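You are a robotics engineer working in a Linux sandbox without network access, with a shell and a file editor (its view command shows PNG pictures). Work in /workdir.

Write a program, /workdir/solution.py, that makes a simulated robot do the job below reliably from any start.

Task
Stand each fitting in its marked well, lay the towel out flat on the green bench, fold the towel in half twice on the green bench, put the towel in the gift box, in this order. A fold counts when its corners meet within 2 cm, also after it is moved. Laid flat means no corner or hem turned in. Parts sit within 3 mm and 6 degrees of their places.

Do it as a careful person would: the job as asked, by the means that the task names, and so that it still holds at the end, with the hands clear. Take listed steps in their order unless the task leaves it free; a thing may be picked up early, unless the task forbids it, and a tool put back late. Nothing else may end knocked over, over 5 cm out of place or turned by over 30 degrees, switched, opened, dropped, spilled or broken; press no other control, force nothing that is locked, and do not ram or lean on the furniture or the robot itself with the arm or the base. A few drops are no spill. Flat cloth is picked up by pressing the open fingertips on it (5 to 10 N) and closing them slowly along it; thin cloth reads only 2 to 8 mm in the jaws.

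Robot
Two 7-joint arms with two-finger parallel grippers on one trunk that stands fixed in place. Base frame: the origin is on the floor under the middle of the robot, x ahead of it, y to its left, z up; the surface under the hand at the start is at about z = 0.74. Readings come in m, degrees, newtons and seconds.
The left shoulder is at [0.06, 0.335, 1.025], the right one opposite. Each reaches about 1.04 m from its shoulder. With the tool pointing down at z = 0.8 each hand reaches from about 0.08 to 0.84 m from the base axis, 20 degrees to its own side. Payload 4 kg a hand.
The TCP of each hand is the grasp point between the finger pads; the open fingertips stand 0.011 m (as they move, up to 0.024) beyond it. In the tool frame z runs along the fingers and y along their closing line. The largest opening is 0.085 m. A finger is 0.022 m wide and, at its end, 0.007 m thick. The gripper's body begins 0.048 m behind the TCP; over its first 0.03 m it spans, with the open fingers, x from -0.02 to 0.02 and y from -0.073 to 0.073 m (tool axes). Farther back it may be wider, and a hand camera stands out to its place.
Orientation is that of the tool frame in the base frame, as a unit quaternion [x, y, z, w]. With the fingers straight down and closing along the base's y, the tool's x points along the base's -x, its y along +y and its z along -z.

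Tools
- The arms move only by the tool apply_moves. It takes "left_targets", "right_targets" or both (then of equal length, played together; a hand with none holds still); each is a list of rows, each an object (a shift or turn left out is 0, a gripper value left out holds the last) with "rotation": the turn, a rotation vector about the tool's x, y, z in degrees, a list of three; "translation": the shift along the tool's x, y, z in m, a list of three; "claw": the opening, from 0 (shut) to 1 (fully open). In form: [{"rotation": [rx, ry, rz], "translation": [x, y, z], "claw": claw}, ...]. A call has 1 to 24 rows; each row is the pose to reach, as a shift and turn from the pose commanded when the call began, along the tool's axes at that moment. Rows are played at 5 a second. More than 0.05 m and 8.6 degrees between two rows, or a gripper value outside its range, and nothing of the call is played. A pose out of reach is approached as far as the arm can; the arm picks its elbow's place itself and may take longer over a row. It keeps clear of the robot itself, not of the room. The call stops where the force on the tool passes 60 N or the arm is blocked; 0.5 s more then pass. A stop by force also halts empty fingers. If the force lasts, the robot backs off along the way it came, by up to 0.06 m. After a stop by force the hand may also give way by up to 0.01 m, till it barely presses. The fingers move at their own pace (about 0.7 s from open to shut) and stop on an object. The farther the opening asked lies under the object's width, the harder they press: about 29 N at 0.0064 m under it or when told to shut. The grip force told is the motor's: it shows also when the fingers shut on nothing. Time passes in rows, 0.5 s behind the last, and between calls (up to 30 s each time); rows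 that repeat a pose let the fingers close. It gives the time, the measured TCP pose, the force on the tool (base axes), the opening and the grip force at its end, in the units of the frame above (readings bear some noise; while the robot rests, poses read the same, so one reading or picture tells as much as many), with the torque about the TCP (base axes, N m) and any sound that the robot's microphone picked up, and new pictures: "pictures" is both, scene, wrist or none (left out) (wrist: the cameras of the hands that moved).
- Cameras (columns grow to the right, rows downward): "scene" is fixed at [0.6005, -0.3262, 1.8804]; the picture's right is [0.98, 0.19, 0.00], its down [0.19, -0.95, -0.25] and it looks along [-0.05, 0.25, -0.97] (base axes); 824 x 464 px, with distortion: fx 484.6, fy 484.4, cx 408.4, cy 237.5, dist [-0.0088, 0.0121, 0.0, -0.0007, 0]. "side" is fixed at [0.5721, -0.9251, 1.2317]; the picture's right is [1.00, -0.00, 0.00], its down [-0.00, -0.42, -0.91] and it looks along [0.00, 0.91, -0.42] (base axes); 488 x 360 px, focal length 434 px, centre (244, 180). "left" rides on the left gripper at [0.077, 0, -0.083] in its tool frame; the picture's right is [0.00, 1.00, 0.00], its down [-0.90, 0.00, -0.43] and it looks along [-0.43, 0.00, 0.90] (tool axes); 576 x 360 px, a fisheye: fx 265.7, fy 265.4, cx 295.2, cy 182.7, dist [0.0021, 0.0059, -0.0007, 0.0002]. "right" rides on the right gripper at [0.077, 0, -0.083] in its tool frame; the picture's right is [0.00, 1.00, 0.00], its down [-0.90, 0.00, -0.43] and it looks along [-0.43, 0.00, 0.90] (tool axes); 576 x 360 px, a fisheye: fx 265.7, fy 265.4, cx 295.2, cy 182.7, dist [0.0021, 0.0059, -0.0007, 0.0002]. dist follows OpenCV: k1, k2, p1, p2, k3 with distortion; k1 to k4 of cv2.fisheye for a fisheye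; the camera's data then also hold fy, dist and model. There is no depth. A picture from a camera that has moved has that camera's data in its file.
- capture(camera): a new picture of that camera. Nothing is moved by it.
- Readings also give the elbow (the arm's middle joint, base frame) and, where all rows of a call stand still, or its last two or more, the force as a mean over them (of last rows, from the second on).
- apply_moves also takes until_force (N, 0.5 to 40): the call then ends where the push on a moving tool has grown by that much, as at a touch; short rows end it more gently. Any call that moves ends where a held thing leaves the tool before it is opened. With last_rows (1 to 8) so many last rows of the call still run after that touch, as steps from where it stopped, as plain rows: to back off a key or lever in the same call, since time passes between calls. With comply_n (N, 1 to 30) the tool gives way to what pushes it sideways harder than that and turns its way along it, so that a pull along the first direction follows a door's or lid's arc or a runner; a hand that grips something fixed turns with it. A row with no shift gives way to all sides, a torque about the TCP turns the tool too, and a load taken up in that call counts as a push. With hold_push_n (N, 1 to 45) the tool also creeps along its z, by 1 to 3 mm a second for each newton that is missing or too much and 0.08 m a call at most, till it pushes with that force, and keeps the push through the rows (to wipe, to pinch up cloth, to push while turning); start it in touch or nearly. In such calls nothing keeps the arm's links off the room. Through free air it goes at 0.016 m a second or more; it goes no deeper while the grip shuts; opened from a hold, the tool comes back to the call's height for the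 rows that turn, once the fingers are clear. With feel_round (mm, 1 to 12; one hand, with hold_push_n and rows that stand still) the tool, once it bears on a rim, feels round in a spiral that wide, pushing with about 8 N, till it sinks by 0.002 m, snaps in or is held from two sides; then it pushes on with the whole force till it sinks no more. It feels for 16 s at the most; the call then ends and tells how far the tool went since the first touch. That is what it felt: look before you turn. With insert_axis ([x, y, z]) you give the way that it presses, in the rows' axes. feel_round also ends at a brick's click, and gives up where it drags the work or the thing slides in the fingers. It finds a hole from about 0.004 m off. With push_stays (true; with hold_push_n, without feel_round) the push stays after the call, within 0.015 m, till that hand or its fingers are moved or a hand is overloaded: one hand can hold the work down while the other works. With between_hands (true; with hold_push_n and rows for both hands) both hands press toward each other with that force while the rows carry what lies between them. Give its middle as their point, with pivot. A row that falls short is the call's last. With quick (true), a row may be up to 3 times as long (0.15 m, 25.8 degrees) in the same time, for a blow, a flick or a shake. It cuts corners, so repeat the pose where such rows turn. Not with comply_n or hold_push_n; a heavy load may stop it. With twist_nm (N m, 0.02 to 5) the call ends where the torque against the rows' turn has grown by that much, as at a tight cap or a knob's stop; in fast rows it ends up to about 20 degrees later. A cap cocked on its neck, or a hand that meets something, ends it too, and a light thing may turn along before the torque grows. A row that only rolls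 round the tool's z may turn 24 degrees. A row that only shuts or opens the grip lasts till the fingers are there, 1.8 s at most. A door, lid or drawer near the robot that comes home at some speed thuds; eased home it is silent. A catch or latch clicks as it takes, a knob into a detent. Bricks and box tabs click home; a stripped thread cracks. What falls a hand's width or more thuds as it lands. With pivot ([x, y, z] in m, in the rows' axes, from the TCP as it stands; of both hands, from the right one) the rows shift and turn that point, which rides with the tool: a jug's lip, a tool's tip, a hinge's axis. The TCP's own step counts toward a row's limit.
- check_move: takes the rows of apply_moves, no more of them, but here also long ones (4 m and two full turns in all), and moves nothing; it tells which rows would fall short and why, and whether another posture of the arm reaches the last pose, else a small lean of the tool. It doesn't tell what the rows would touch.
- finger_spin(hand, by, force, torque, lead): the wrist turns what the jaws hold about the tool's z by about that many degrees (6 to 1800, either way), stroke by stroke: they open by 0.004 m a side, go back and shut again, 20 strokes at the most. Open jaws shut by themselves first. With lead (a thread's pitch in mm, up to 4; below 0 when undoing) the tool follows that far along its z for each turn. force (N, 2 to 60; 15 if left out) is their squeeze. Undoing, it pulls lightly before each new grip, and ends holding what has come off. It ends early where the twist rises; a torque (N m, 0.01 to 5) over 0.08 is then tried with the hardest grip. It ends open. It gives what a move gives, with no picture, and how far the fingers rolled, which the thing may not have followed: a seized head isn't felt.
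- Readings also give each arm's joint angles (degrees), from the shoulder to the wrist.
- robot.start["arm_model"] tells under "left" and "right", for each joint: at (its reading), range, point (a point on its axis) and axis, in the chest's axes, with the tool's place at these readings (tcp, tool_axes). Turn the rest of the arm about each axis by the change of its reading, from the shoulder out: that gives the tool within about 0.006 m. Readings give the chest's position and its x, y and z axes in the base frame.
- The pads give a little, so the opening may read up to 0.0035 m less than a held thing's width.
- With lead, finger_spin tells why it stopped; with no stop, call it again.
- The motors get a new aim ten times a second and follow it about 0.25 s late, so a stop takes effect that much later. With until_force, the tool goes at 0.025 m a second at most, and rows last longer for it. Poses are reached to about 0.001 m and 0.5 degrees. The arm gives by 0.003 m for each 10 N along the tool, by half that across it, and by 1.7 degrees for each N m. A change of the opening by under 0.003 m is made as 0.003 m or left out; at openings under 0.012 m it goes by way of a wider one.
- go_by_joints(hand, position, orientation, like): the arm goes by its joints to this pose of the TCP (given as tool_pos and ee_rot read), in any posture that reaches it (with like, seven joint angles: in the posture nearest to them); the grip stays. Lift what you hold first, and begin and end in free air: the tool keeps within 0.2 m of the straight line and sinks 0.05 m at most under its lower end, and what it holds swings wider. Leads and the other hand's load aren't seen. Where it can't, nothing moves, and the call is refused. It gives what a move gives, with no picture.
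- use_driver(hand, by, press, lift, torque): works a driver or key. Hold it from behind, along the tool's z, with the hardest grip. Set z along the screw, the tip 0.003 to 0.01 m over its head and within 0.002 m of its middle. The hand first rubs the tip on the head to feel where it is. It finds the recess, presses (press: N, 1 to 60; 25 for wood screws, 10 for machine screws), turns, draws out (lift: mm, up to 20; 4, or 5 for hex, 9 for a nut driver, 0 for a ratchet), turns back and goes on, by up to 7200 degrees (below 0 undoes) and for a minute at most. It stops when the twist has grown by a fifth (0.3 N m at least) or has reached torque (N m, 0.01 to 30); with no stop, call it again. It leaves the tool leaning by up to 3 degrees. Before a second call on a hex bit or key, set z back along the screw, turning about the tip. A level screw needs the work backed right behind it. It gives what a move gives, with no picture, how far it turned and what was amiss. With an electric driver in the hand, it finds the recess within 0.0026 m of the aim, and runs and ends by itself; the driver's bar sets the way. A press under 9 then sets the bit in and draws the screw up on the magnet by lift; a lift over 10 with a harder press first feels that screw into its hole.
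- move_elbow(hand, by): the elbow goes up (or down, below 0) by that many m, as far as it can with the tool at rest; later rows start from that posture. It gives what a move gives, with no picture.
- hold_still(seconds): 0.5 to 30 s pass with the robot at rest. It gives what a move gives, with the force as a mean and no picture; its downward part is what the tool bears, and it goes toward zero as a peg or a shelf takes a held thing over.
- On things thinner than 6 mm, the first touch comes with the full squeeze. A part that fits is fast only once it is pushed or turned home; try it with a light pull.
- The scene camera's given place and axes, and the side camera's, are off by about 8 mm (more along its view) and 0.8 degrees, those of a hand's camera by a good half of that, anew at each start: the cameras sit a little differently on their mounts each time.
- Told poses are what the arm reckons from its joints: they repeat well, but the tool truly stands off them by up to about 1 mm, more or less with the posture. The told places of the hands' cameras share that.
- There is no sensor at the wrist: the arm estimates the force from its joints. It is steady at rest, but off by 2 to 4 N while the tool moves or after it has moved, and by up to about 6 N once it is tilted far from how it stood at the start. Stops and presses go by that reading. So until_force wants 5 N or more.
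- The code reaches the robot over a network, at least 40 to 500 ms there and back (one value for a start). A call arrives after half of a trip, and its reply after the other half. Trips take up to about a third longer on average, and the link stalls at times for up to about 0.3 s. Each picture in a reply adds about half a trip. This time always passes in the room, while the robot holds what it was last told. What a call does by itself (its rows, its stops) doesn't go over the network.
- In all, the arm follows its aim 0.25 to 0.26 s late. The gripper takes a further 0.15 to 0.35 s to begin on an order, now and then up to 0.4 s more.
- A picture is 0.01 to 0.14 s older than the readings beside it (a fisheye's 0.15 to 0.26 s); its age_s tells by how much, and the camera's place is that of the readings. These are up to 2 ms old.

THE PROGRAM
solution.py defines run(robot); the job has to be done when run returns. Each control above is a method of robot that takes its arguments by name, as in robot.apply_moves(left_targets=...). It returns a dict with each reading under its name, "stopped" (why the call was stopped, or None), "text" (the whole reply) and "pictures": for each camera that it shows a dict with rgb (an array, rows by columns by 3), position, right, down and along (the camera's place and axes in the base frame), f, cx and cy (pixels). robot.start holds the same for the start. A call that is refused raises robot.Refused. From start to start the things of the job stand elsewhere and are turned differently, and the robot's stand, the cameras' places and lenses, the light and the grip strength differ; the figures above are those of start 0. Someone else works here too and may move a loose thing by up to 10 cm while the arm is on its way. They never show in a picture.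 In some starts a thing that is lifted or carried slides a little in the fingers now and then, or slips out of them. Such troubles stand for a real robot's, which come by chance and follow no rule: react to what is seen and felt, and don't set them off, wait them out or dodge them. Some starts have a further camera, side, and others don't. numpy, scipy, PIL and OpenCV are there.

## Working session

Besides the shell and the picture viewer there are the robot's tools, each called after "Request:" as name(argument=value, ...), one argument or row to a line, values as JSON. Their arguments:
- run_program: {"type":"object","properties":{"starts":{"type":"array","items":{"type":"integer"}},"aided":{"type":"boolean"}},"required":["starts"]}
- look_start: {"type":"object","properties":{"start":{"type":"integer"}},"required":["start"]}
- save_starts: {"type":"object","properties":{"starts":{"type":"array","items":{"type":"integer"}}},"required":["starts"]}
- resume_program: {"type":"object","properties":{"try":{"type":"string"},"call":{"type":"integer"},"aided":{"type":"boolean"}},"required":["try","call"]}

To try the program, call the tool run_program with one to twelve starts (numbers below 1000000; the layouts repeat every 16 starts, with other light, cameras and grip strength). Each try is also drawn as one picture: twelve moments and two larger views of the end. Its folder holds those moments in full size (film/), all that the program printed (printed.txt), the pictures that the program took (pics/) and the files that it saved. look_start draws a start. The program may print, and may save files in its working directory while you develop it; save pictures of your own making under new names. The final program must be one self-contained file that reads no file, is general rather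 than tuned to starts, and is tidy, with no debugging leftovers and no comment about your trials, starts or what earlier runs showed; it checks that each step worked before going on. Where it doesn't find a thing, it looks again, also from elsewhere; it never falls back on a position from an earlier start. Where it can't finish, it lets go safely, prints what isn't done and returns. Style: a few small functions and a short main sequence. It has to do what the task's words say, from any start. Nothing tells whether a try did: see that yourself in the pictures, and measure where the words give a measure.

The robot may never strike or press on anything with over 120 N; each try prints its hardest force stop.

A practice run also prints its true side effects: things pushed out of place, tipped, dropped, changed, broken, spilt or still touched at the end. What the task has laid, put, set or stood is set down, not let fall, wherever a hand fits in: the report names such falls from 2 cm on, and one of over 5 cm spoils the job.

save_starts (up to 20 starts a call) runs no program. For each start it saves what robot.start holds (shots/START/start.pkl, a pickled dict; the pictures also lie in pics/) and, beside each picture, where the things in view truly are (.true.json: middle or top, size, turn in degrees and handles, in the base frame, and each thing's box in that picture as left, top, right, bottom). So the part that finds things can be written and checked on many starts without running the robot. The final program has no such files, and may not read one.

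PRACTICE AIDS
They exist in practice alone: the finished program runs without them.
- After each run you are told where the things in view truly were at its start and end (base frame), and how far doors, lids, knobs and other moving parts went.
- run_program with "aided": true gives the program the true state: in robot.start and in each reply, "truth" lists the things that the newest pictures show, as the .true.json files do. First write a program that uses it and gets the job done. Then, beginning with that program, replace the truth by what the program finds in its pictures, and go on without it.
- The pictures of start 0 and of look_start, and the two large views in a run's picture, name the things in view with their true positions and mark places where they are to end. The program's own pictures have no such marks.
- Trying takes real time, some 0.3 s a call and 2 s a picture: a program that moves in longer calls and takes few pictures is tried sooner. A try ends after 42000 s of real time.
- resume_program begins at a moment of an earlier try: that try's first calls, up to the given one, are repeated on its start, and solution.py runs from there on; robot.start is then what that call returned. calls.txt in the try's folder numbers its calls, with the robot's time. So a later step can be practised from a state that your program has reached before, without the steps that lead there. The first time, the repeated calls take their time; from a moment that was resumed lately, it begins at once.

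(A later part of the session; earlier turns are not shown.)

```bash
cd /workdir/dev; cat p1_core.py p2*.py
```

```text
"""Pack the gift box: fittings into their wells, then the towel laid flat, folded twice and put in.

A pose is an array (x, y, z, heading, tilt, roll): the TCP, the direction of the hand's camera side,
the lean of the fingers toward that side, and their lean along the closing line (m and degrees).
"""
import collections
import contextlib
import itertools

import cv2
import numpy as np
from scipy import ndimage
from scipy.optimize import least_squares
from scipy.spatial.transform import Rotation

HANDS = ("left", "right")
OTHER = {"left": "right", "right": "left"}
OPEN = 0.085
FINGERTIP = 0.023
CAMERA = np.array([0.077, 0.0, -0.083])
BENCH_Z = 0.74
NOTHING = np.array([[9.0, 0, 0, 0]])
HAND_BALLS = np.array([(0, 0, 0, 0.025), (0, 0.04, -0.04, 0.033), (0, -0.04, -0.04, 0.033), (0, 0, -0.09, 0.045),
                       (0, 0, -0.16, 0.048), (0, 0, -0.23, 0.05), (0.077, 0, -0.09, 0.04)])


class Failed(Exception):
    """The job can't be finished."""


class Mishap(Exception):
    """A step went wrong and has to be begun again."""


# ---------------------------------------------------------------- geometry

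def norm(v):
    return np.linalg.norm(v, axis=-1)


def unit(v):
    return np.asarray(v, float) / norm(v)


def cross(a, b):
    return a[..., 0] * b[..., 1] - a[..., 1] * b[..., 0]


def along(degrees):
    return np.stack([np.cos(np.radians(degrees)), np.sin(np.radians(degrees))], -1)


def bearing(v):
    return np.degrees(np.arctan2(v[1], v[0]))


def wrap(degrees, period=360):
    return (degrees + period / 2) % period - period / 2


def raised(xy, z):
    return np.concatenate([xy, np.broadcast_to(z, xy.shape[:-1])[..., None]], -1)


def axes_of(pose):
    turn = Rotation.from_euler("ZYX", [pose[3], -pose[4], pose[5]], degrees=True)
    return turn.as_matrix() * [1, -1, -1]


def pose_at(xy, z, heading=0.0, tilt=0.0, roll=0.0, point=(0, 0, FINGERTIP)):
    """The pose that brings a point of the tool, by default the fingertips, to a place."""
    pose = np.array([xy[0], xy[1], z, heading, tilt, roll], float)
    pose[:3] -= axes_of(pose) @ point
    return pose


def shifted(pose, xy=(0, 0), z=0.0):
    return pose + np.array([xy[0], xy[1], z, 0, 0, 0])


def fill_in(tracks, step, turn=8.0):
    """Even steps through the poses of one or two hands (hand, pose, 6), without the first pose."""
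    parts = []
    for a, b in zip(tracks.swapaxes(0, 1), tracks.swapaxes(0, 1)[1:]):
        count = max(norm((b - a)[:, :3]).max() / step, np.abs(b - a)[:, 3:].sum(1).max() / turn, 1)
        parts.extend(np.linspace(a, b, int(np.ceil(count)) + 1)[1:])
    return np.array(parts).swapaxes(0, 1)


# ---------------------------------------------------------------- arms

class Arm:
    """Kinematics of one arm, to foresee its joint limits and its distance from walls and the other arm."""

    def __init__(self, start, hand):
        model, chest = start["arm_model"][hand], np.array(start["chest position"])
        self.side = 1 if hand == "left" else -1
        self.at, self.limits = np.radians(model["at"]), np.radians(model["range"])
        self.points, self.axes = np.array(model["point"]) + chest, np.array(model["axis"])
        self.tcp, self.tool = np.array(model["tcp"]) + chest, np.array(model["tool_axes"]).T
        self.walls, self.other = np.array([9.0, 9.0]), None

    def azimuth(self, xy):
        return bearing(np.asarray(xy)[:2] - self.points[1, :2])

    def forward(self, q):
        turn, shift, points, axes = np.eye(3), np.zeros(3), [], []
        own_turns = Rotation.from_rotvec(self.axes * (q - self.at)[:, None]).as_matrix()
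        for point, axis, own in zip(self.points, self.axes, own_turns):
            points.append(turn @ point + shift)
            axes.append(turn @ axis)
            turn, shift = turn @ own, shift + turn @ (point - own @ point)
        return turn @ self.tcp + shift, turn @ self.tool, np.array(points), np.array(axes)

    def solve(self, q, pose, elbow=None):
        """Joints for a pose by the least motion from q, or with the elbow's swivel given."""
        goal = axes_of(pose)
        for _ in range(30):
            tcp, tool, points, axes = self.forward(q)
            miss = np.r_[pose[:3] - tcp, Rotation.from_matrix(goal @ tool.T).as_rotvec()]
            jacobian = np.vstack([np.cross(axes, tcp - points).T, axes.T])
            if elbow is not None:
                miss = np.r_[miss, 0.2 * (elbow - q[2])]
                jacobian = np.vstack([jacobian, 0.2 * np.eye(7)[2]])
            if norm(miss) < 0.002:
                return q
            step = jacobian.T @ np.linalg.solve(jacobian @ jacobian.T + 1e-4 * np.eye(len(miss)), miss)
            q = q + step * min(1, 0.4 / np.abs(step).max())
        return None

    def posture(self, pose):
        """Joints for a pose with the elbow up and a little inward."""
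        azimuth = self.azimuth(pose)
        seed = np.radians([-self.side * azimuth, 30, 0, 90, 0, 60, self.side * (azimuth - pose[3])])
        return self.solve(seed, pose, elbow=0.1 + 0.1 * self.side)

    def balls(self, q):
        """Balls (x, y, z, radius) that cover the arm; the first seven are its links."""
        tcp, tool, points, _ = self.forward(q)
        links = np.vstack([np.linspace(*points[[1, 3]], 5)[2:], np.linspace(*points[[3, 5]], 5)[1:]])
        return np.vstack([np.c_[links, np.full(7, 0.06)], np.c_[tcp + HAND_BALLS[:, :3] @ tool.T, HAND_BALLS[:, 3]]])

    def clearance(self, q, other):
        own = self.balls(q)
        apart = norm(own[:, None, :3] - other[:, :3]) - own[:, 3:] - other[:, 3]
        return min(apart.min(), (self.walls - own[:, :2] - own[:, 3:]).min(), own[:7, 2].min() - BENCH_Z - 0.11)

    def slack(self, q, other=None):
        """The room left to joint limits and obstacles, in m (a degree counts as 4 mm)."""
        if q is None:
            return -1.0
        joints = min((q - self.limits[:, 0]).min(), (self.limits[:, 1] - q).min(), (q[3] - 0.25) / 2)
        return min(np.degrees(joints) * 0.004, self.clearance(q, self.other if other is None else other))

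    def rehearse(self, poses, q=None):
        """The least slack on the way through some poses, and the joints at the end."""
        q = self.posture(poses[0]) if q is None else q
        least = self.slack(q)
        for pose in fill_in(np.array([[poses[0], *poses]]), 0.06, 15)[0]:
            if q is None or least < -0.05:
                return min(least, -0.05), None
            before, q = q, self.solve(q, pose)
            least = min(least, self.slack(q), 1 if q is None else (0.7 - np.abs(q - before).max()) / 5)
        return least, q

    def first_fit(self, ways, enough=0.02):
        """The first of some lists of poses that leaves enough slack, else the one that leaves most."""
        tried = []
        for way in ways:
            tried.append((self.rehearse(way)[0], way))
            if tried[-1][0] >= enough:
                break
        return max(tried, key=lambda entry: entry[0])


class Rig:
    """The robot, moved by poses in the base frame."""

    def __init__(self, robot):
        self.robot = robot
        self.arms = {hand: Arm(robot.start, hand) for hand in HANDS}
        self.heading = {"left": -180.0, "right": 180.0}
        self.camera_fix = {hand: np.zeros(6) for hand in HANDS}
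        self.note(robot.start)

    def note(self, reply):
        self.reply = reply
        for hand, arm in self.arms.items():
            self.arms[OTHER[hand]].other = arm.balls(self.joints(hand))

    def pose(self, hand):
        turn = Rotation.from_quat(self.reply[hand + "_ee_rot"]).as_matrix() * [1, -1, -1]
        heading, tilt, roll = Rotation.from_matrix(turn).as_euler("ZYX", degrees=True)
        self.heading[hand] += wrap(heading - self.heading[hand])
        return np.r_[self.reply[hand + "_tool_pos"], self.heading[hand], -tilt, roll]

    def tip(self, hand):
        pose = self.pose(hand)
        return pose[:3] + axes_of(pose)[:, 2] * FINGERTIP

    def width(self, hand):
        return self.reply[hand + "_width"]

    def joints(self, hand):
        return np.radians(self.reply[hand + "_joint angles"])

    def tracks(self, ways, step):
        return fill_in(np.array([np.vstack([self.pose(hand), ways[hand]]) for hand in ways]), step)

    def rehearse(self, ways, measure=Arm.slack):
        """The least slack, or clearance, at the start and on the way of some hands that move together."""
        joints, least = {hand: self.joints(hand) for hand in HANDS}, []
        for poses in [(), *self.tracks(ways, 0.04).swapaxes(0, 1)]:
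            joints.update({hand: self.arms[hand].solve(joints[hand], pose) for hand, pose in zip(ways, poses)})
            if any(q is None for q in joints.values()):
                return least[0], -1.0
            least.append(min(measure(self.arms[hand], joints[hand], self.arms[OTHER[hand]].balls(joints[OTHER[hand]]))
                             for hand in ways))
        return least[0], min(least)

    def move(self, ways, grip=None, step=0.04, rest=0, ease=False, **options):
        """Takes each hand through its poses, with one opening or one per row; tells why it stopped."""
        first, least = self.rehearse(ways, Arm.clearance)
        if least < min(first - 0.003, -0.005):
            raise Mishap("a move would leave an arm no room")
        origins = {hand: self.pose(hand) for hand in ways}
        tracks = self.tracks(ways, step)
        if ease:
            padded = np.concatenate([np.array([*origins.values()])[:, None]] * 5 + [tracks] + [tracks[:, -1:]] * 5, 1)
            tracks = np.lib.stride_tricks.sliding_window_view(padded, 6, axis=1).mean(-1)
        tracks = np.concatenate([tracks] + [tracks[:, -1:]] * rest, 1)
        for first in range(0, tracks.shape[1], 24):
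            targets = {}
            for hand, track in zip(ways, tracks):
                origin = track[first - 1] if first else origins[hand]
                rows = [self.row(origin, pose) for pose in track[first:first + 24]]
                if grip is not None:
                    openings = np.atleast_1d(grip)
                    for index, row in enumerate(rows, first):
                        row["claw"] = float(openings[min(index, len(openings) - 1)] / OPEN)
                targets[hand + "_targets"] = rows
                self.heading[hand] = track[first + len(rows) // 2, 3]
            self.note(self.robot.apply_moves(**targets, **options))
            if self.reply["stopped"]:
                break
        return self.reply["stopped"]

    @staticmethod
    def row(origin, pose):
        back = axes_of(origin).T
        return {"translation": (back @ (pose - origin)[:3]).tolist(),
                "rotation": Rotation.from_matrix(back @ axes_of(pose)).as_rotvec(degrees=True).tolist()}

    def stay(self, hands, grip=None, rows=1, **options):
        return self.move({hand: self.pose(hand) for hand in hands}, grip, rest=rows - 1, **options)

    def lift(self, hands, by, grip=None, step=0.03):
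        return self.move({hand: shifted(self.pose(hand), z=by) for hand in hands}, grip, step)

    def travel(self, hand, goal, then=(), grip=None):
        """Takes an empty hand to a pose, arriving in a posture that suits the poses that follow."""
        arm, here = self.arms[hand], self.pose(hand)
        needed = min(0.01, arm.slack(self.joints(hand)) - 0.003)
        aside = shifted((here + goal) / 2, (0, 0.12 * arm.side))
        for route in ([goal], [aside, goal], [shifted(aside, (-0.12, 0), 0.05), goal]):
            slack, q = arm.rehearse([here, *route], self.joints(hand))
            if slack > max(needed, -0.05):
                if self.move({hand: route}, grip):
                    raise Mishap("a hand was stopped on its way")
                if abs(q[2]) > 0.6 or arm.rehearse([goal, *then], q)[0] < 0.025:
                    self.set_posture(hand, goal)
                return
        if grip is not None and abs(grip - self.width(hand)) > 0.004:
            self.stay([hand], grip)
        for pose in [here, *fill_in(np.array([[here, goal]]), 0.25, 70)[0]]:
            self.set_posture(hand, pose)
        if norm(self.pose(hand)[:3] - goal[:3]) > 0.004:
            self.move({hand: goal})

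    def set_posture(self, hand, pose):
        """Goes to a pose by the joints, into the arm's usual posture, if there is room for that."""
        arm, now = self.arms[hand], self.joints(hand)
        q = arm.posture(pose)
        if arm.slack(q) < 0 or np.abs(q - now).max() < 0.15:
            return
        if min(arm.clearance(between, arm.other) for between in np.linspace(now, q, 12)[1:]) > 0.005:
            self.go_by_joints(hand, pose, q)

    def go_by_joints(self, hand, pose, q):
        with contextlib.suppress(self.robot.Refused):
            self.note(self.robot.go_by_joints(
                hand=hand, position=pose[:3].tolist(), like=np.degrees(q).tolist(),
                orientation=Rotation.from_matrix(axes_of(pose)).as_quat().tolist()))
            self.heading[hand] = pose[3]

    def make_room(self, ways):
        """Swings the elbows, with the hands at rest, if the moves to come leave too little room."""
        if self.rehearse(ways)[1] >= (0.05 if self.pose(next(iter(ways)))[2] > 0.9 else 0.025):
            return
        for hand in ways:
            arm, here = self.arms[hand], self.pose(hand)
            if here[2] < 0.9:
                if abs(self.joints(hand)[2]) > 0.2:
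                    self.note(self.robot.move_elbow(hand=hand, by=0.15))
                continue
            postures, way = [self.joints(hand)], np.vstack([here, ways[hand]])
            while len(postures) < 5 and postures[-1][2] < 0.6 and arm.rehearse(way, postures[-1])[0] < 0.06:
                q = arm.solve(postures[-1], here, postures[-1][2] + 0.35)
                if arm.slack(q) < 0.02:
                    break
                postures.append(q)
            for q in postures[1:]:
                self.go_by_joints(hand, here, q)

    def park(self, hand):
        goal = pose_at((0.34, 0.36), 1.08) if hand == "left" else pose_at((0.42, -0.36), 1.05, 0, 10)
        if norm(self.pose(hand) - goal) > 2 or norm(self.pose(hand)[:3] - goal[:3]) > 0.02:
            self.travel(hand, goal, grip=OPEN)

    def look(self, hand):
        """A picture from a hand's camera, once the hand has come to rest."""
        self.stay([hand], pictures="wrist")
        return View(hand, self.reply["pictures"][hand], self.pose(hand), self.camera_fix[hand])

    def look_at(self, hand, xy, distance, turn=0.0, tilts=(25, 15, 35, 5, 45, -5, 55, -15)):
        """Brings a hand's camera to face a place on the bench and takes a picture."""
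        arm = self.arms[hand]
        focus = CAMERA + distance * np.array([-0.37, 0, 0.93])
        ways = ([pose_at(xy, BENCH_Z, arm.azimuth(xy) + turn + extra, tilt, point=focus)]
                for extra in (0, -35, 35) for tilt in tilts)
        self.travel(hand, arm.first_fit(ways)[1][0], grip=OPEN)
        return self.look(hand)


# ---------------------------------------------------------------- pictures

class View:
    """A picture from a hand's fisheye camera, with a correction of the camera's told place."""

    def __init__(self, hand, picture, pose, fix):
        self.hand, self.picture, self.pose, self.rgb = hand, picture, pose, picture["rgb"]
        told = np.array([picture["right"], picture["down"], picture["along"]]).T
        self.position = picture["position"] + told @ fix[:3]
        self.axes = told @ Rotation.from_rotvec(fix[3:]).as_matrix()
        self.focal = np.array([picture["f"], picture["fy"]])
        self.centre = np.array([picture["cx"], picture["cy"]])
        self.angles = np.linspace(0, 2, 400)
        self.radii = self.angles * np.polyval([*picture["dist"][::-1], 1], self.angles ** 2)

    def corrected(self, fix):
        return View(self.hand, self.picture, self.pose, fix)

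    def pixels(self, xy, z):
        seen = (raised(xy, z) - self.position) @ self.axes
        off = norm(seen[..., :2]) + 1e-9
        radius = np.interp(np.arctan2(off, seen[..., 2]), self.angles, self.radii)
        return seen[..., :2] * (radius / off)[..., None] * self.focal + self.centre

    def ground(self, pixels, z):
        flat = (pixels - self.centre) / self.focal
        off = norm(flat)[..., None] + 1e-9
        angle = np.interp(off, self.radii, self.angles)
        rays = np.concatenate([flat / off * np.sin(angle), np.cos(angle)], -1) @ self.axes.T
        return self.position[:2] + rays[..., :2] * (z - self.position[2]) / rays[..., 2:]

    def colours(self, xy, z):
        where = self.pixels(xy, z).astype(np.float32)
        return cv2.remap(self.rgb.astype(np.float32), where[..., 0], where[..., 1], cv2.INTER_LINEAR)

    def tints(self, xy, z):
        """Greenness, warmth and brightness at some places, as log ratios to those of the bench."""
        picture = tints_of(self.rgb[::4, ::4]).reshape(3, -1)
        plain = picture[:, (picture[2] > 3.5) & (picture[1] < 0.6)]
        greenest = plain[0] > np.percentile(plain[0], 92) - 0.04
        return tints_of(self.colours(xy, z)) - np.median(plain[:, greenest], axis=1)[:, None, None]

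    def sees(self, xy, z):
        """Which places are in the picture and not behind the open fingers."""
        off = self.pixels(xy, z) - self.centre
        size = np.array(self.rgb.shape[1::-1])
        inside = (np.abs(off + self.centre - size / 2) < size / 2 - 3).all(-1) & (norm(off / self.focal) < 1.02)
        tool = axes_of(self.pose)
        eye = (self.position - self.pose[:3]) @ tool
        rays = (raised(xy, z) - self.position) @ tool
        front = eye + rays * ((eye[0] - 0.013) / np.maximum(-rays[..., :1], 1e-6))
        side, depth = np.abs(front[..., 1]), front[..., 2]
        hidden = (depth < 0.017) & (side > 0.027) & (side < 0.07 - np.minimum(depth, 0)) | (depth < -0.042)
        return inside & ~hidden


class Grid:
    """A raster of places seen from above: rows run along x, columns along y."""

    def __init__(self, low, high, cell):
        self.low, self.cell = np.array(low, float), cell
        self.xy = np.stack(np.meshgrid(*[np.arange(a, b, cell) for a, b in zip(low, high)], indexing="ij"), -1)

    def place(self, index):
        return self.low + np.asarray(index) * self.cell


def largest(mask):
    labels, count = ndimage.label(mask)
    return labels == 1 + np.argmax(np.bincount(labels.ravel())[1:]) if count else mask


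def tints_of(rgb):
    red, green, blue = np.moveaxis(np.log(cv2.GaussianBlur(rgb.astype(np.float32), (0, 0), 0.8) + 8), -1, 0)
    return np.array([green - 0.7 * red - 0.3 * blue, red - blue, green])


def edge_ring(view, centre, radius, z, signal, inward, outward):
    """Pixels where a signal falls most steeply on rays that cross a circle."""
    rays, steps = along(np.arange(0, 360, 7.5)), np.arange(radius - inward, radius + outward, 0.0002)
    places = centre + rays[:, None] * steps[None, :, None]
    slope = ndimage.gaussian_filter1d(signal(view.colours(places, z)), 3.5, axis=1, order=1)
    steepest = slope.argmin(1)
    found = places[np.arange(len(rays)), steepest][(steepest > 2) & (steepest < len(steps) - 3)]
    return view.pixels(found, z)


# ---------------------------------------------------------------- bench and box

WELL_X = np.array([-0.093, -0.033, 0.027, 0.085])
WELL_Y = -0.094
WELL_RADII = np.array([0.0198, 0.0228, 0.0183, 0.0183])
WELL_KINDS = ("plug", "strainer", "hook", "hook")
FLOOR_Z, INSERT_Z, RIM_Z = BENCH_Z + 0.004, BENCH_Z + 0.014, BENCH_Z + 0.035
BOX_HALF = np.array([0.125, 0.131])
COMPARTMENT, COMPARTMENT_HALF = np.array([0.0, 0.0375]), np.array([0.121, 0.0895])
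PATTERN_HALF = np.array([0.118, 0.124]); OUT = 0.5
MOUNT_PLAY = np.repeat([0.005, 0.008], 3)


def on_box(box, xy):
    """Places given in the frame of a box (x, y, yaw), in the base frame."""
    return box[:2] + np.asarray(xy) @ along(np.array([box[2], box[2] + 90]))


def from_box(box, xy):
    return (xy - box[:2]) @ along(np.array([box[2], box[2] + 90])).T


def in_box(box, xy, margin=0.0):
    return (np.abs(from_box(box, xy)) < BOX_HALF + margin).all(-1)


def in_compartment(box, xy, margin=0.0):
    return (np.abs(from_box(box, xy) - COMPARTMENT) < COMPARTMENT_HALF + margin).all(-1)


def wells_of(box):
    return on_box(box, np.c_[WELL_X, np.full(4, WELL_Y)])


def find_bench(views):
    """The low and high corner of the green top."""
    grid = Grid((0.05, -0.7), (1.15, 0.8), 0.004)
    seen = np.array([view.sees(grid.xy, BENCH_Z) for view in views])
    green = np.array([view.tints(grid.xy, BENCH_Z)[0] > -0.05 for view in views])
    top = largest(ndimage.binary_opening((green & seen).sum(0) > seen.sum(0) * 0.5, iterations=2))
    if top.sum() * grid.cell ** 2 < 0.2:
        raise Failed("the green bench isn't in sight")
    spans = []
    for other in (1, 0):
        across = seen.any(0) & (top.sum(1 - other, keepdims=True) * grid.cell > 0.2)
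        spans.append(np.flatnonzero(top.sum(other) > 0.4 * across.sum(other) + 5)[[0, -1]])
    return grid.place(np.transpose(spans))


def box_pattern(cell, filled):
    """How the box looks from above: a light floor beside a dark insert with labels and wells, some filled."""
    x, y = np.moveaxis(Grid(-PATTERN_HALF, PATTERN_HALF + 0.001, cell).xy, -1, 0)
    pattern = (y > -0.059).astype(np.float32)
    pattern[(np.abs(x) > BOX_HALF[0]) | (np.abs(y) > BOX_HALF[1])] = OUT
    for index, (well_x, radius) in enumerate(zip(WELL_X, WELL_RADII)):
        pattern[np.hypot(x - well_x, y - WELL_Y) < radius - 0.001] = 0.15 if index < filled else 0.8
        pattern[(np.abs(x - well_x - radius - 0.007) < 0.004) & (np.abs(y - WELL_Y) < 0.02)] = 0.4
    return pattern - cv2.GaussianBlur(pattern, (0, 0), 8)


def find_box(view, near, within=0.13, filled=0):
    """The box (x, y, yaw) near a guess of it, or None."""
    own = Grid(-BOX_HALF - within, BOX_HALF + within, 0.002)
    pattern, best = box_pattern(own.cell, filled), (0.45, None)
    for yaw in near[2] + np.arange(-18, 19, 3):
        frame = np.r_[near[:2], yaw]
        places = on_box(frame, own.xy)
        light = np.log(view.colours(places, INSERT_Z)[..., 0] + 10)
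        seen = view.sees(places, INSERT_Z).astype(np.float32)
        level = cv2.GaussianBlur(light * seen, (0, 0), 8) / (cv2.GaussianBlur(seen, (0, 0), 8) + 1e-3)
        detail = (light - level) * seen
        energy = cv2.matchTemplate(detail ** 2, np.ones_like(pattern), cv2.TM_CCORR)
        match = cv2.matchTemplate(detail, pattern, cv2.TM_CCORR) / np.sqrt((energy + 30) * (pattern ** 2).sum())
        if match.max() > best[0]:
            corner = own.place(np.unravel_index(match.argmax(), match.shape))
            best = match.max(), np.r_[on_box(frame, corner + PATTERN_HALF), yaw]
    print("score %.2f" % best[0], end=" ")
    return best[1]


def well_rim(view, centre, index):
    """Pixels round the light floor that shows in a well."""
    pixels = edge_ring(view, centre, WELL_RADII[index], FLOOR_Z + 0.005, lambda rgb: rgb[..., 0], 0.008, 0.005)
    return pixels[view.sees(view.ground(pixels, INSERT_Z), INSERT_Z)]


def rim_misfit(view, pixels, centre, index):
    return np.maximum(*[norm(view.ground(pixels, z) - centre) for z in (FLOOR_Z, INSERT_Z)]) - WELL_RADII[index]


def calibrate(rig, box):
    """Corrects both hand cameras by looking at the wells from several sides; gives the box."""
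    sightings = []
    for hand, turns in (("left", (45, -45)), ("right", (-80, 0, 80))):
        for turn in turns:
            view = rig.look_at(hand, wells_of(box).mean(0), 0.22, turn)
            seen = find_box(view, box, 0.03)
            if seen is not None:
                sightings.append((view, [well_rim(view, c, i) for i, c in enumerate(wells_of(seen))]))
        if hand == "left":
            rig.park(hand)

    if len(sightings) < 5:
        return None

    def errors(fixes, box, sways):
        views = [view.corrected(fixes[HANDS.index(view.hand)]) for view, _ in sightings]
        return np.concatenate([rim_misfit(view, rims[index], centre + sway, index)
                               for view, (_, rims), sway in zip(views, sightings, sways)
                               for index, centre in enumerate(wells_of(box))])

    def parts(guess):
        return guess[:12].reshape(2, 6), guess[12:15], guess[15:].reshape(5, 2)

    def misfit(guess):
        fixes, _, sways = parts(guess)
        return np.r_[0.5 * np.tanh(errors(*parts(guess)) / 0.0006), (fixes / MOUNT_PLAY).ravel(), sways.ravel() / 0.0007]

    fixes, box, sways = parts(least_squares(misfit, np.r_[np.zeros(12), box, np.zeros(10)], x_scale="jac").x)
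    if np.percentile(np.abs(errors(fixes, box, sways)), 75) > 0.001:
        return None
    rig.camera_fix = dict(zip(HANDS, fixes))
    return box


class Site:
    """The bench, the box, and the places where the towel is worked."""

    def __init__(self, bench, box):
        self.bench, self.box = bench, box

    @property
    def middle(self):
        return np.array([max(self.bench[0, 0] + 0.18, 0.47), min(self.box[1] + 0.37, self.bench[1, 1] - 0.26)])

    @property
    def hanging(self):
        return np.array([min(self.bench[1, 0] - 0.18, 0.66), self.middle[1] - 0.24])


def survey(rig):
    """Finds the bench and the box and calibrates the cameras."""
    rig.move({"left": pose_at((0.5, 0.22), 1.05, 0, 25), "right": pose_at((0.5, -0.18), 1.05, 0, 25)}, OPEN)
    views = [rig.look(hand) for hand in HANDS]
    bench = find_bench(views)
    for arm in rig.arms.values():
        arm.walls = bench[1]
    for share in ((0.25, 0.25), (0.3, 0.45), (0.6, 0.3), (0.25, 0.25)):
        spot = bench[0] + share * (bench[1] - bench[0])
        views.append(rig.look_at("right", spot, 0.4))
        box = find_box(views[-1], np.r_[spot, 0], 0.2)
        if box is not None:
            rig.park("right")
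            box = calibrate(rig, box)
        if box is not None:
            return Site(find_bench([view.corrected(rig.camera_fix[view.hand]) for view in views]), box)
    raise Failed("the gift box isn't found")


def follow_box(rig, site):
    """Looks whether the box has been moved, and notes its new place."""
    rig.park("left")
    for turn in (0, -50, 50):
        box = find_box(rig.look_at("right", site.box[:2], 0.36, turn), site.box)
        if box is not None:
            print('BOX', box, site.box)
            if norm(box[:2] - site.box[:2]) > 0.006 or abs(box[2] - site.box[2]) > 4:
                site.box = box
            return
    raise Failed("the gift box isn't found again")
```

```bash
cd /workdir/dev; cat p3_fit.py p4_see.py
```

```text
# ---------------------------------------------------------------- fittings

Shape = collections.namedtuple("Shape", "foot_radius foot_height grip_height dip profile")
SHAPES = {
    "plug": Shape(0.019, 0.012, 0.028, 28, ((0, 19), (12, 19), (13, 5), (27, 5), (28, 8), (34, 8))),
    "strainer": Shape(0.022, 0.010, 0.029, 34, ((0, 22), (10, 22), (11, 5), (29, 5), (30, 7), (36, 7))),
    "hook": Shape(0.0175, 0.005, 0.032, 12, ((0, 17.5), (2, 17.5), (13, 7), (28, 7), (29, 11), (38, 11)))}
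PAD = (0, 0, 0.017)
CARRY = 0.046
LOOKOUTS = (("right", (0.72, 0.25)), ("right", (0.45, 0.1)), ("left", (0.6, 0.6)), ("right", (0.8, 0.1)), ("left", (0.3, 0.6)))


def find_fittings(view, site, kind):
    """The rough places of loose things on the bench that may be a fitting of some kind, the likeliest first."""
    grid, z = Grid(site.bench[0] + 0.012, site.bench[1] - 0.012, 0.0015), BENCH_Z + 0.012
    greenness, warmth, light = view.tints(grid.xy, z)
    unseen = ndimage.binary_dilation(~view.sees(grid.xy, z), iterations=2)
    blocked = in_box(site.box, grid.xy, 0.003) | ndimage.binary_dilation(warmth > 0.6, iterations=4)
    blocked |= in_box(site.box, view.position[:2] + (grid.xy - view.position[:2])
                      * (view.position[2] - RIM_Z) / (view.position[2] - z), 0.003)
    teal = (greenness > 0.12) & (warmth < -0.2)
    odd = ndimage.binary_closing(((greenness < -0.06) | teal | (light < -1.0)) & ~blocked, iterations=2)
    found = []
    for thinnest, smallest in ((4, 0.0004), (2, 0.00012)):
        labels, count = ndimage.label(ndimage.binary_opening(ndimage.binary_fill_holes(odd), iterations=thinnest))
        for blob in (labels == label for label in range(1, count + 1)):
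            place = grid.xy[blob].mean(0)
            known = any(norm(place - other) < 0.03 for *_, other in found)
            if smallest < blob.sum() * grid.cell ** 2 < 0.004 and not unseen[blob].any() and not known:
                darkest, dark, brightest = np.percentile(light[blob], [10, 30, 95])
                if teal[blob].mean() > 0.08:
                    found.append((0, True, (place + grid.xy[blob & teal].mean(0)) / 2))
                elif darkest < -0.15 and brightest > darkest + 0.2 and np.median(greenness[blob]) < -0.05:
                    found.append((dark - thinnest, False, place))
    return [place for _, hook, place in sorted(found, key=lambda entry: entry[0]) if hook == (kind == "hook")]


def centre_of(view, kind, guess):
    """The exact middle of a fitting's round foot in a picture from above, or None."""
    z, radius = BENCH_Z + SHAPES[kind].foot_height, SHAPES[kind].foot_radius

    def unlike_bench(rgb):
        shade = np.log(rgb + 8) - np.log(rgb[:, -8:].mean(1, keepdims=True) + 8)
        return np.tanh(2 * np.abs(shade.mean(-1)) + 6 * norm(shade - shade.mean(-1, keepdims=True)))

    for span in (0.009, 0.005, 0.003):
        edge = view.ground(edge_ring(view, guess, radius, z, unlike_bench, span, span + 0.002), z)
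        if len(edge) < 20:
            return None
        fit = least_squares(lambda c: norm(edge - c[:2]) - c[2], np.r_[guess, radius], loss="cauchy", f_scale=0.0005)
        guess = fit.x[:2]
    return guess if abs(fit.x[2] - radius) < 0.0015 and np.median(np.abs(fit.fun)) < 0.0007 else None


def edges_of(view, kind, head, way, z):
    """The edges that a fitting shows, in mm round its head; if it is tipped, that points toward a bearing."""
    heights, radii = np.transpose(SHAPES[kind].profile) / 1000
    level, steep = along(-90 if way is None else SHAPES[kind].dip)
    axis, side = np.r_[level * along(way or 0), -steep], np.r_[along((way or 0) + 90), 0]
    steps = np.linspace(0, heights[-1], 60)[:, None, None]
    points = (steps - heights[-1] + 0.004) * axis \
        + np.interp(steps, heights, radii) * (along(np.arange(0, 360, 15)) @ [side, np.cross(axis, side)])
    pixels = view.pixels(head + points[..., :2], BENCH_Z + points[..., 2] - points[..., 2].min())
    rings = (view.ground(pixels, z) - head) * 1000 + 50
    whole, upper_end = np.zeros((2, 101, 101), np.uint8)
    for picture, parts in ((whole, rings), (upper_end, rings[-1:] if way is None else rings[:1])):
        for part in parts:
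            cv2.fillConvexPoly(picture, np.int32(part[:, ::-1] * 16), 1, shift=4)
    return np.maximum(*(ndimage.gaussian_gradient_magnitude(np.float32(picture), 1) for picture in (whole, 0.6 * upper_end)))


def head_of(view, kind, guess):
    """The place of a fitting's head, and its bearing from the foot if it is tipped."""
    grid, z, fits = Grid(guess - 0.08, guess + 0.08, 0.001), BENCH_Z + 0.013, []
    slopes = [ndimage.gaussian_gradient_magnitude(tint, 0.6) for tint in view.tints(grid.xy, z)]
    edges = np.tanh(np.average(slopes, 0, (8, 1, 1)) / 0.012).astype(np.float32)
    for name, way in itertools.product(("plug", "strainer") if kind == "plug" else (kind,), (None, *range(0, 360, 6))):
        near = guess if way is None else guess + 0.012 * along(way)
        match = cv2.matchTemplate(edges, edges_of(view, name, near, way, z), cv2.TM_CCOEFF_NORMED)
        fits.append((match.max(), name, grid.place(np.unravel_index(match.argmax(), match.shape)) + 0.05, way))
    score, name, head, way = max(fits, key=lambda fit: fit[0])
    print('HEAD', kind, name, score, head, way)
    if score < 0.33 or name != kind:
        raise Mishap(f"that isn't the {kind}")
    return head, way


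def holding(kind, xy, foot_z, heading, tilt):
    """The pose in which the pads hold a fitting by its head."""
    return pose_at(xy, foot_z + SHAPES[kind].grip_height, heading, tilt, point=PAD)


def grip_head(rig, hand, pose):
    """Comes down round a fitting's head and closes on it; tells whether it is held."""
    rig.move({hand: shifted(pose, z=0.03)}, 0.042, rest=1)
    if rig.move({hand: pose}, step=0.005, until_force=8):
        return False
    rig.move({hand: pose})
    rig.stay([hand], [0.03, 0.02, 0.0], rows=3)
    return 0.007 < rig.width(hand) < 0.026


def draw_into_reach(rig, hand, place):
    """Draws a tipped fitting over the bench toward the middle of the arm's reach, turning it a little."""
    arm = rig.arms[hand]
    azimuth = arm.azimuth(place)
    shift = 0.06 * np.sign(0.55 - norm(place - arm.points[1, :2])) * along(azimuth)
    above, down, drawn = arm.first_fit(
        [pose_at(place + share * shift, BENCH_Z + up, azimuth + 30 * share, tilt, point=PAD)
         for share, up in ((0, 0.11), (0, 0.012), (1, 0.016))] for tilt in (10, 20, 0, 30, 40))[1]
    rig.travel(hand, above, [down, drawn], 0.075)
    rig.move({hand: shifted(down, z=0.035)}, 0.075)
    if not rig.move({hand: down}, step=0.005, until_force=8):
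        rig.stay([hand], [0.055, 0.035, 0.015], rows=4)
        rig.move({hand: drawn}, step=0.005, until_force=10)
    rig.stay([hand], 0.075)
    rig.lift([hand], 0.07)


def set_upright(rig, hand, kind, head, way):
    """Takes a tipped fitting by its head and tilts the hand till the foot is down."""
    arm = rig.arms[hand]
    azimuth = arm.azimuth(head)
    slack, (above, down, *swing, standing) = arm.first_fit(
        [*(pose_at(head, BENCH_Z + up, azimuth + heading, tilt, point=PAD)
           for up, heading in ((0.1, turn), (0.007 - 0.00018 * tilt, turn), (0.04, turn), (0.045, end))),
         *(holding(kind, head, BENCH_Z + up, azimuth + end, min(tilt + 80, 65)) for up in (0.018, 0.002))]
        for tilt in (-25, -12, 0) for turn in wrap(way - azimuth + np.array([0, 12, -12]))
        for end in np.sign(turn) * np.array([40, 0]))
    if slack < 0.005:
        draw_into_reach(rig, hand, head - 0.01 * along(way))
        return
    rig.travel(hand, above, [down, *swing, standing], OPEN)
    if grip_head(rig, hand, down) and not rig.move({hand: swing}, step=0.015):
        rig.move({hand: standing}, step=0.003, until_force=6)
    rig.stay([hand], [0.03, 0.045], rows=2)
    lifted = shifted(rig.pose(hand), z=0.08)
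    rig.move({hand: [lifted, np.r_[lifted[:4], 10, 0]]}, step=0.025)


def round_box(box, place, well):
    """The stations of a way to a well that keeps a carried fitting over the bench, beside the box."""
    (x, y), (far, side) = from_box(box, place), BOX_HALF + 0.05
    corners = [(far, side)] * int(y > BOX_HALF[1] and x < far) + [(far, -side)] * int(y > -BOX_HALF[1])
    return on_box(box, corners + [(from_box(box, well)[0] - 0.02, -side)])


def plan_carry(rig, site, kind, place, well):
    """A hand and its poses: looking at the fitting, gripping, carrying, before the well, over it, in it."""
    def ways(arm):
        for swing in (0, -30, 30, -60, 60, -90, 90, -120, 120, -150, 150):
            for tilt in (25, 35, 15, 45):
                first, second = arm.azimuth(place), arm.azimuth(well) + swing
                stations = [place, *round_box(site.box, place, well), well - 0.05 * along(second), well]
                headings = [*np.linspace(first, second, len(stations) - 2), second, second]
                yield [pose_at(place, BENCH_Z + 0.18, first, tilt, point=CAMERA),
                       holding(kind, place, BENCH_Z, first, tilt),
                       *(holding(kind, xy, BENCH_Z + CARRY, heading, tilt) for xy, heading in zip(stations, headings)),
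                       holding(kind, well, FLOOR_Z, second, tilt)]

    plans = []
    for hand in ("right", "left"):
        rig.park(OTHER[hand])
        plans.append((*rig.arms[hand].first_fit(ways(rig.arms[hand])), hand))
        if plans[-1][0] >= 0.012:
            break
    slack, poses, hand = max(plans, key=lambda plan: plan[0])
    if slack < 0:
        raise Mishap(f"the {kind} is out of reach")
    return hand, poses


def pick_fitting(rig, site, kind, place, well):
    """Follows a fitting if it was moved, rights it if it tipped, and lifts it; gives the hand and its poses."""
    for _ in range(8):
        hand, poses = plan_carry(rig, site, kind, place, well)
        rig.park(OTHER[hand])
        rig.travel(hand, poses[0], poses[1:], OPEN)
        view = rig.look(hand)
        near = [xy for xy in find_fittings(view, site, kind) if norm(xy - place) < 0.15]
        if not near:
            break
        place = min(near, key=lambda xy: norm(xy - place))
        if norm(place - view.position[:2]) > 0.02:
            continue
        centre = centre_of(view, kind, place)
        head, way = head_of(view, kind, place) if centre is None else (centre, None)
        if way is not None:
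            set_upright(rig, hand, kind, head, way)
            continue
        poses[1:3] = [holding(kind, head, BENCH_Z + up, *poses[1][3:5]) for up in (0, CARRY)]
        if grip_head(rig, hand, poses[1]) and not rig.move({hand: poses[2]}, step=0.015):
            return hand, poses[1:]
        let_go(rig, hand)
    raise Mishap(f"the {kind} wasn't picked up")


def let_go(rig, hand):
    rig.stay([hand], min(max(rig.width(hand) + 0.009, 0.02), OPEN))
    rig.lift([hand], 0.06)


def well_centre(view, box, index):
    """The middle of a well in a picture from above, or None."""
    centre = wells_of(box)[index]
    for _ in range(2):
        rim = well_rim(view, centre, index)
        if len(rim) < 20:
            return None
        fit = least_squares(lambda c: rim_misfit(view, rim, c, index), centre, loss="cauchy", f_scale=0.0004)
        centre = fit.x
    return centre if np.median(np.abs(fit.fun)) < 0.0006 else None


def seat_fitting(rig, hand, seated):
    """Lowers a held fitting into its well; tells whether it went all the way down."""
    rig.move({hand: shifted(seated, z=0.013)}, step=0.015)
    rig.move({hand: shifted(seated, z=0.012)})
    rig.move({hand: shifted(seated, z=-0.002)}, step=0.002, until_force=6)
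    return rig.pose(hand)[2] < seated[2] + 0.004 and rig.width(hand) > 0.007


def stand_fitting(rig, site, index, place):
    """Takes the fitting at a place to a well, or back to where it stood if it won't go in."""
    kind, well = WELL_KINDS[index], wells_of(site.box)[index]
    hand, (gripped, *route, over, seated) = pick_fitting(rig, site, kind, place, well)
    if not rig.move({hand: route}, step=0.03):
        centre = well_centre(rig.look(hand), site.box, index)
        print("well", None if centre is None else (centre - well) * 1000)
        if centre is not None and not rig.move({hand: shifted(over, centre - well)}, step=0.02):
            if seat_fitting(rig, hand, shifted(seated, centre - well)):
                let_go(rig, hand)
                return
    if rig.width(hand) > 0.007:
        rig.lift([hand], over[2] - rig.pose(hand)[2])
        if not rig.move({hand: [*route[::-1], shifted(gripped, z=0.012)]}, step=0.025):
            rig.move({hand: shifted(gripped, z=-0.002)}, step=0.002, until_force=6)
    let_go(rig, hand)
    follow_box(rig, site)
    raise Mishap(f"the {kind} didn't get into its well")


def stand_fittings(rig, site):
    for index, kind in enumerate(WELL_KINDS):
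        tried = 0
        for hand, share in LOOKOUTS * 4:
            try:
                rig.park(OTHER[hand])
                places = find_fittings(rig.look_at(hand, site.bench[0] + share * np.ptp(site.bench, axis=0), 0.36), site, kind)
                print('KNOWN', kind, places)
                if places:
                    stand_fitting(rig, site, index, places[tried % len(places)])
                    break
            except Mishap as mishap:
                print("MISHAP", mishap)
                tried += 1
        else:
            raise Failed(f"the {kind} isn't in its well")


# ---------------------------------------------------------------- seeing the towel

CLOTH_Z = BENCH_Z + 0.004
Corner = collections.namedtuple("Corner", "point edges angle clean")


class Outline:
    """The towel's outline, seen from above in one or more pictures."""

    def __init__(self, views, bench):
        self.grid = Grid(bench[0] - 0.02, bench[1], 0.0015)
        self.views = views
        cloth, bare, seen = np.zeros((3, *self.grid.xy.shape[:2]), bool)
        for view in views:
            greenness, warmth, light = view.tints(self.grid.xy, CLOTH_Z)
            sees = view.sees(self.grid.xy, CLOTH_Z)
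            seen |= sees
            cloth |= sees & (warmth > 0.7)
            bare |= sees & (warmth < 0.3) & (greenness > -0.08) & (light > -0.9)
        self.mask = ndimage.binary_fill_holes(largest(ndimage.binary_opening(cloth & ~bare, iterations=2)))
        self.area = self.mask.sum() * self.grid.cell ** 2
        self.line = self.trace() if self.area > 0.002 else np.zeros((0, 2))
        self.hidden = self.at(ndimage.binary_dilation(~seen, iterations=5), self.line)
        self.middle = self.grid.xy[self.mask].sum(0) / max(self.mask.sum(), 1)

    def trace(self):
        """Points round the outline, 2 mm apart and anticlockwise."""
        ring = max(cv2.findContours(self.mask.astype(np.uint8), cv2.RETR_EXTERNAL, cv2.CHAIN_APPROX_NONE)[0], key=len)
        ring = ndimage.gaussian_filter1d(self.grid.place(ring[:, 0, ::-1]), 1.5, axis=0, mode="wrap")
        way = np.r_[0, np.cumsum(norm(np.diff(ring, axis=0)))]
        return np.stack([np.interp(np.arange(0, way[-1], 0.002), way, side) for side in ring.T], -1)

    def at(self, raster, xy):
        return ndimage.map_coordinates(raster, np.moveaxis(xy - self.grid.low, -1, 0) / self.grid.cell, order=0)

    def corners(self):
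        """The outline's tips; a clean one is square and has straight edges."""
        ahead, behind = (np.roll(self.line, shift, 0) - self.line for shift in (-14, 14))
        angles = np.degrees(np.arctan2(cross(ahead, behind), (ahead * behind).sum(1))) % 360
        found = []
        for index in np.flatnonzero((angles < 135) & (angles == ndimage.minimum_filter1d(angles, 25, mode="wrap"))):
            sides = [self.line[(index + way * np.arange(4, 26)) % len(self.line)] for way in (1, -1)]
            edges = np.array([unit(side[11:].mean(0) - side[:11].mean(0)) for side in sides])
            angle = wrap(bearing(edges[1]) - bearing(edges[0]))
            wavy = max(np.std(cross(side, edge)) for side, edge in zip(sides, edges))
            point, clean = self.line[index], abs(angle - 90) < 17 and wavy < 0.0015
            if clean:
                middles = [side.mean(0) for side in sides]
                point = middles[0] + edges[0] * cross(middles[1] - middles[0], edges[1]) / cross(*edges)
                clean = norm(point - self.line[index]) < 0.008
            if not self.hidden[index]:
                found.append(Corner(point if clean else self.line[index], edges, angle, clean))
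        return found

    def hem(self, start, end):
        """The share of the way between two places along which the outline's border or a hem on the cloth shows."""
        way = unit(end - start)
        places = start + np.arange(0.05, norm(end - start) - 0.05, 0.002)[:, None, None] * way \
            + np.arange(-0.036, 0.036, 0.001)[:, None] * along(bearing(way) + 90)
        cloth = self.at(self.mask, places)
        shows = ndimage.morphological_gradient(np.float32(cloth), (1, 5))
        for view in self.views:
            light = np.log(view.colours(places, CLOTH_Z + 0.003)[..., :2].sum(-1) + 16)
            detail = np.abs(ndimage.gaussian_filter(light, (2, 1.2), order=(0, 2))) * view.sees(places, CLOTH_Z)
            shows = np.maximum(shows, np.clip(detail / (3 * np.median(detail[cloth]) + 0.003) - 0.5, 0, 1) * cloth)
        offsets = np.abs(np.linspace(-1, 1, shows.shape[1]))
        best = -100.0 * (offsets > 0.6)
        for row in shows:
            best = row + np.maximum(best, ndimage.maximum_filter1d(best, 3) - 0.2)
        return best[offsets < 0.6].max() / len(shows)

    def rectangle(self):
        """The middle, the unit axes (short side, long side) and the size of the rectangle that fits best."""
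        turn = cv2.minAreaRect((self.line * 1000).astype(np.float32))[2]
        axes = along(np.array([turn, turn + 90]))
        axes = axes[np.argsort(np.ptp(self.line @ axes.T, axis=0))]
        own = self.line @ axes.T
        share = np.abs(own - (own.min(0) + own.max(0)) / 2) / np.ptp(own, axis=0)
        sides = np.array([[np.median(own[(share.argmax(1) == k) & (sign * (own[:, k] - own[:, k].mean()) > 0), k])
                           for k in (0, 1)] for sign in (-1, 1)])
        return sides.mean(0) @ axes, axes, sides[1] - sides[0]


def hanging_tips(view, under):
    """Rays (origin, point) to the low tips of the towel that hangs over a place."""
    grid = Grid((-0.2, BENCH_Z + 0.05), (0.2, 1.3), 0.0015)
    xy, z = under + grid.xy[..., :1] * along(bearing(under - view.position[:2]) + 90), grid.xy[..., 1]
    cloth = largest(ndimage.binary_opening(view.sees(xy, z) & (view.tints(xy, z)[1] > 0.42)))
    if cloth.any(0).sum() < 25:
        return []
    hem = np.where(cloth.any(1), cloth.argmax(1), len(z[0]))
    lows, count = ndimage.label((hem <= ndimage.minimum_filter1d(hem, 31) + 1) & (hem < hem.min() + 40))
    columns = [int(np.flatnonzero(lows == label).mean()) for label in range(1, count + 1)]
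    return [(view.position, np.r_[xy[column, 0], z[0, hem[column]]]) for column in columns]


def meeting(rays):
    """The place nearest to some rays (origin, point), and by how much it misses them."""
    across = [np.eye(3) - np.outer(unit(point - origin), unit(point - origin)) for origin, point in rays]
    place = np.linalg.solve(sum(across), sum(plane @ origin for plane, (origin, _) in zip(across, rays)))
    return place, max(norm(plane @ (place - origin)) for plane, (origin, _) in zip(across, rays))
```

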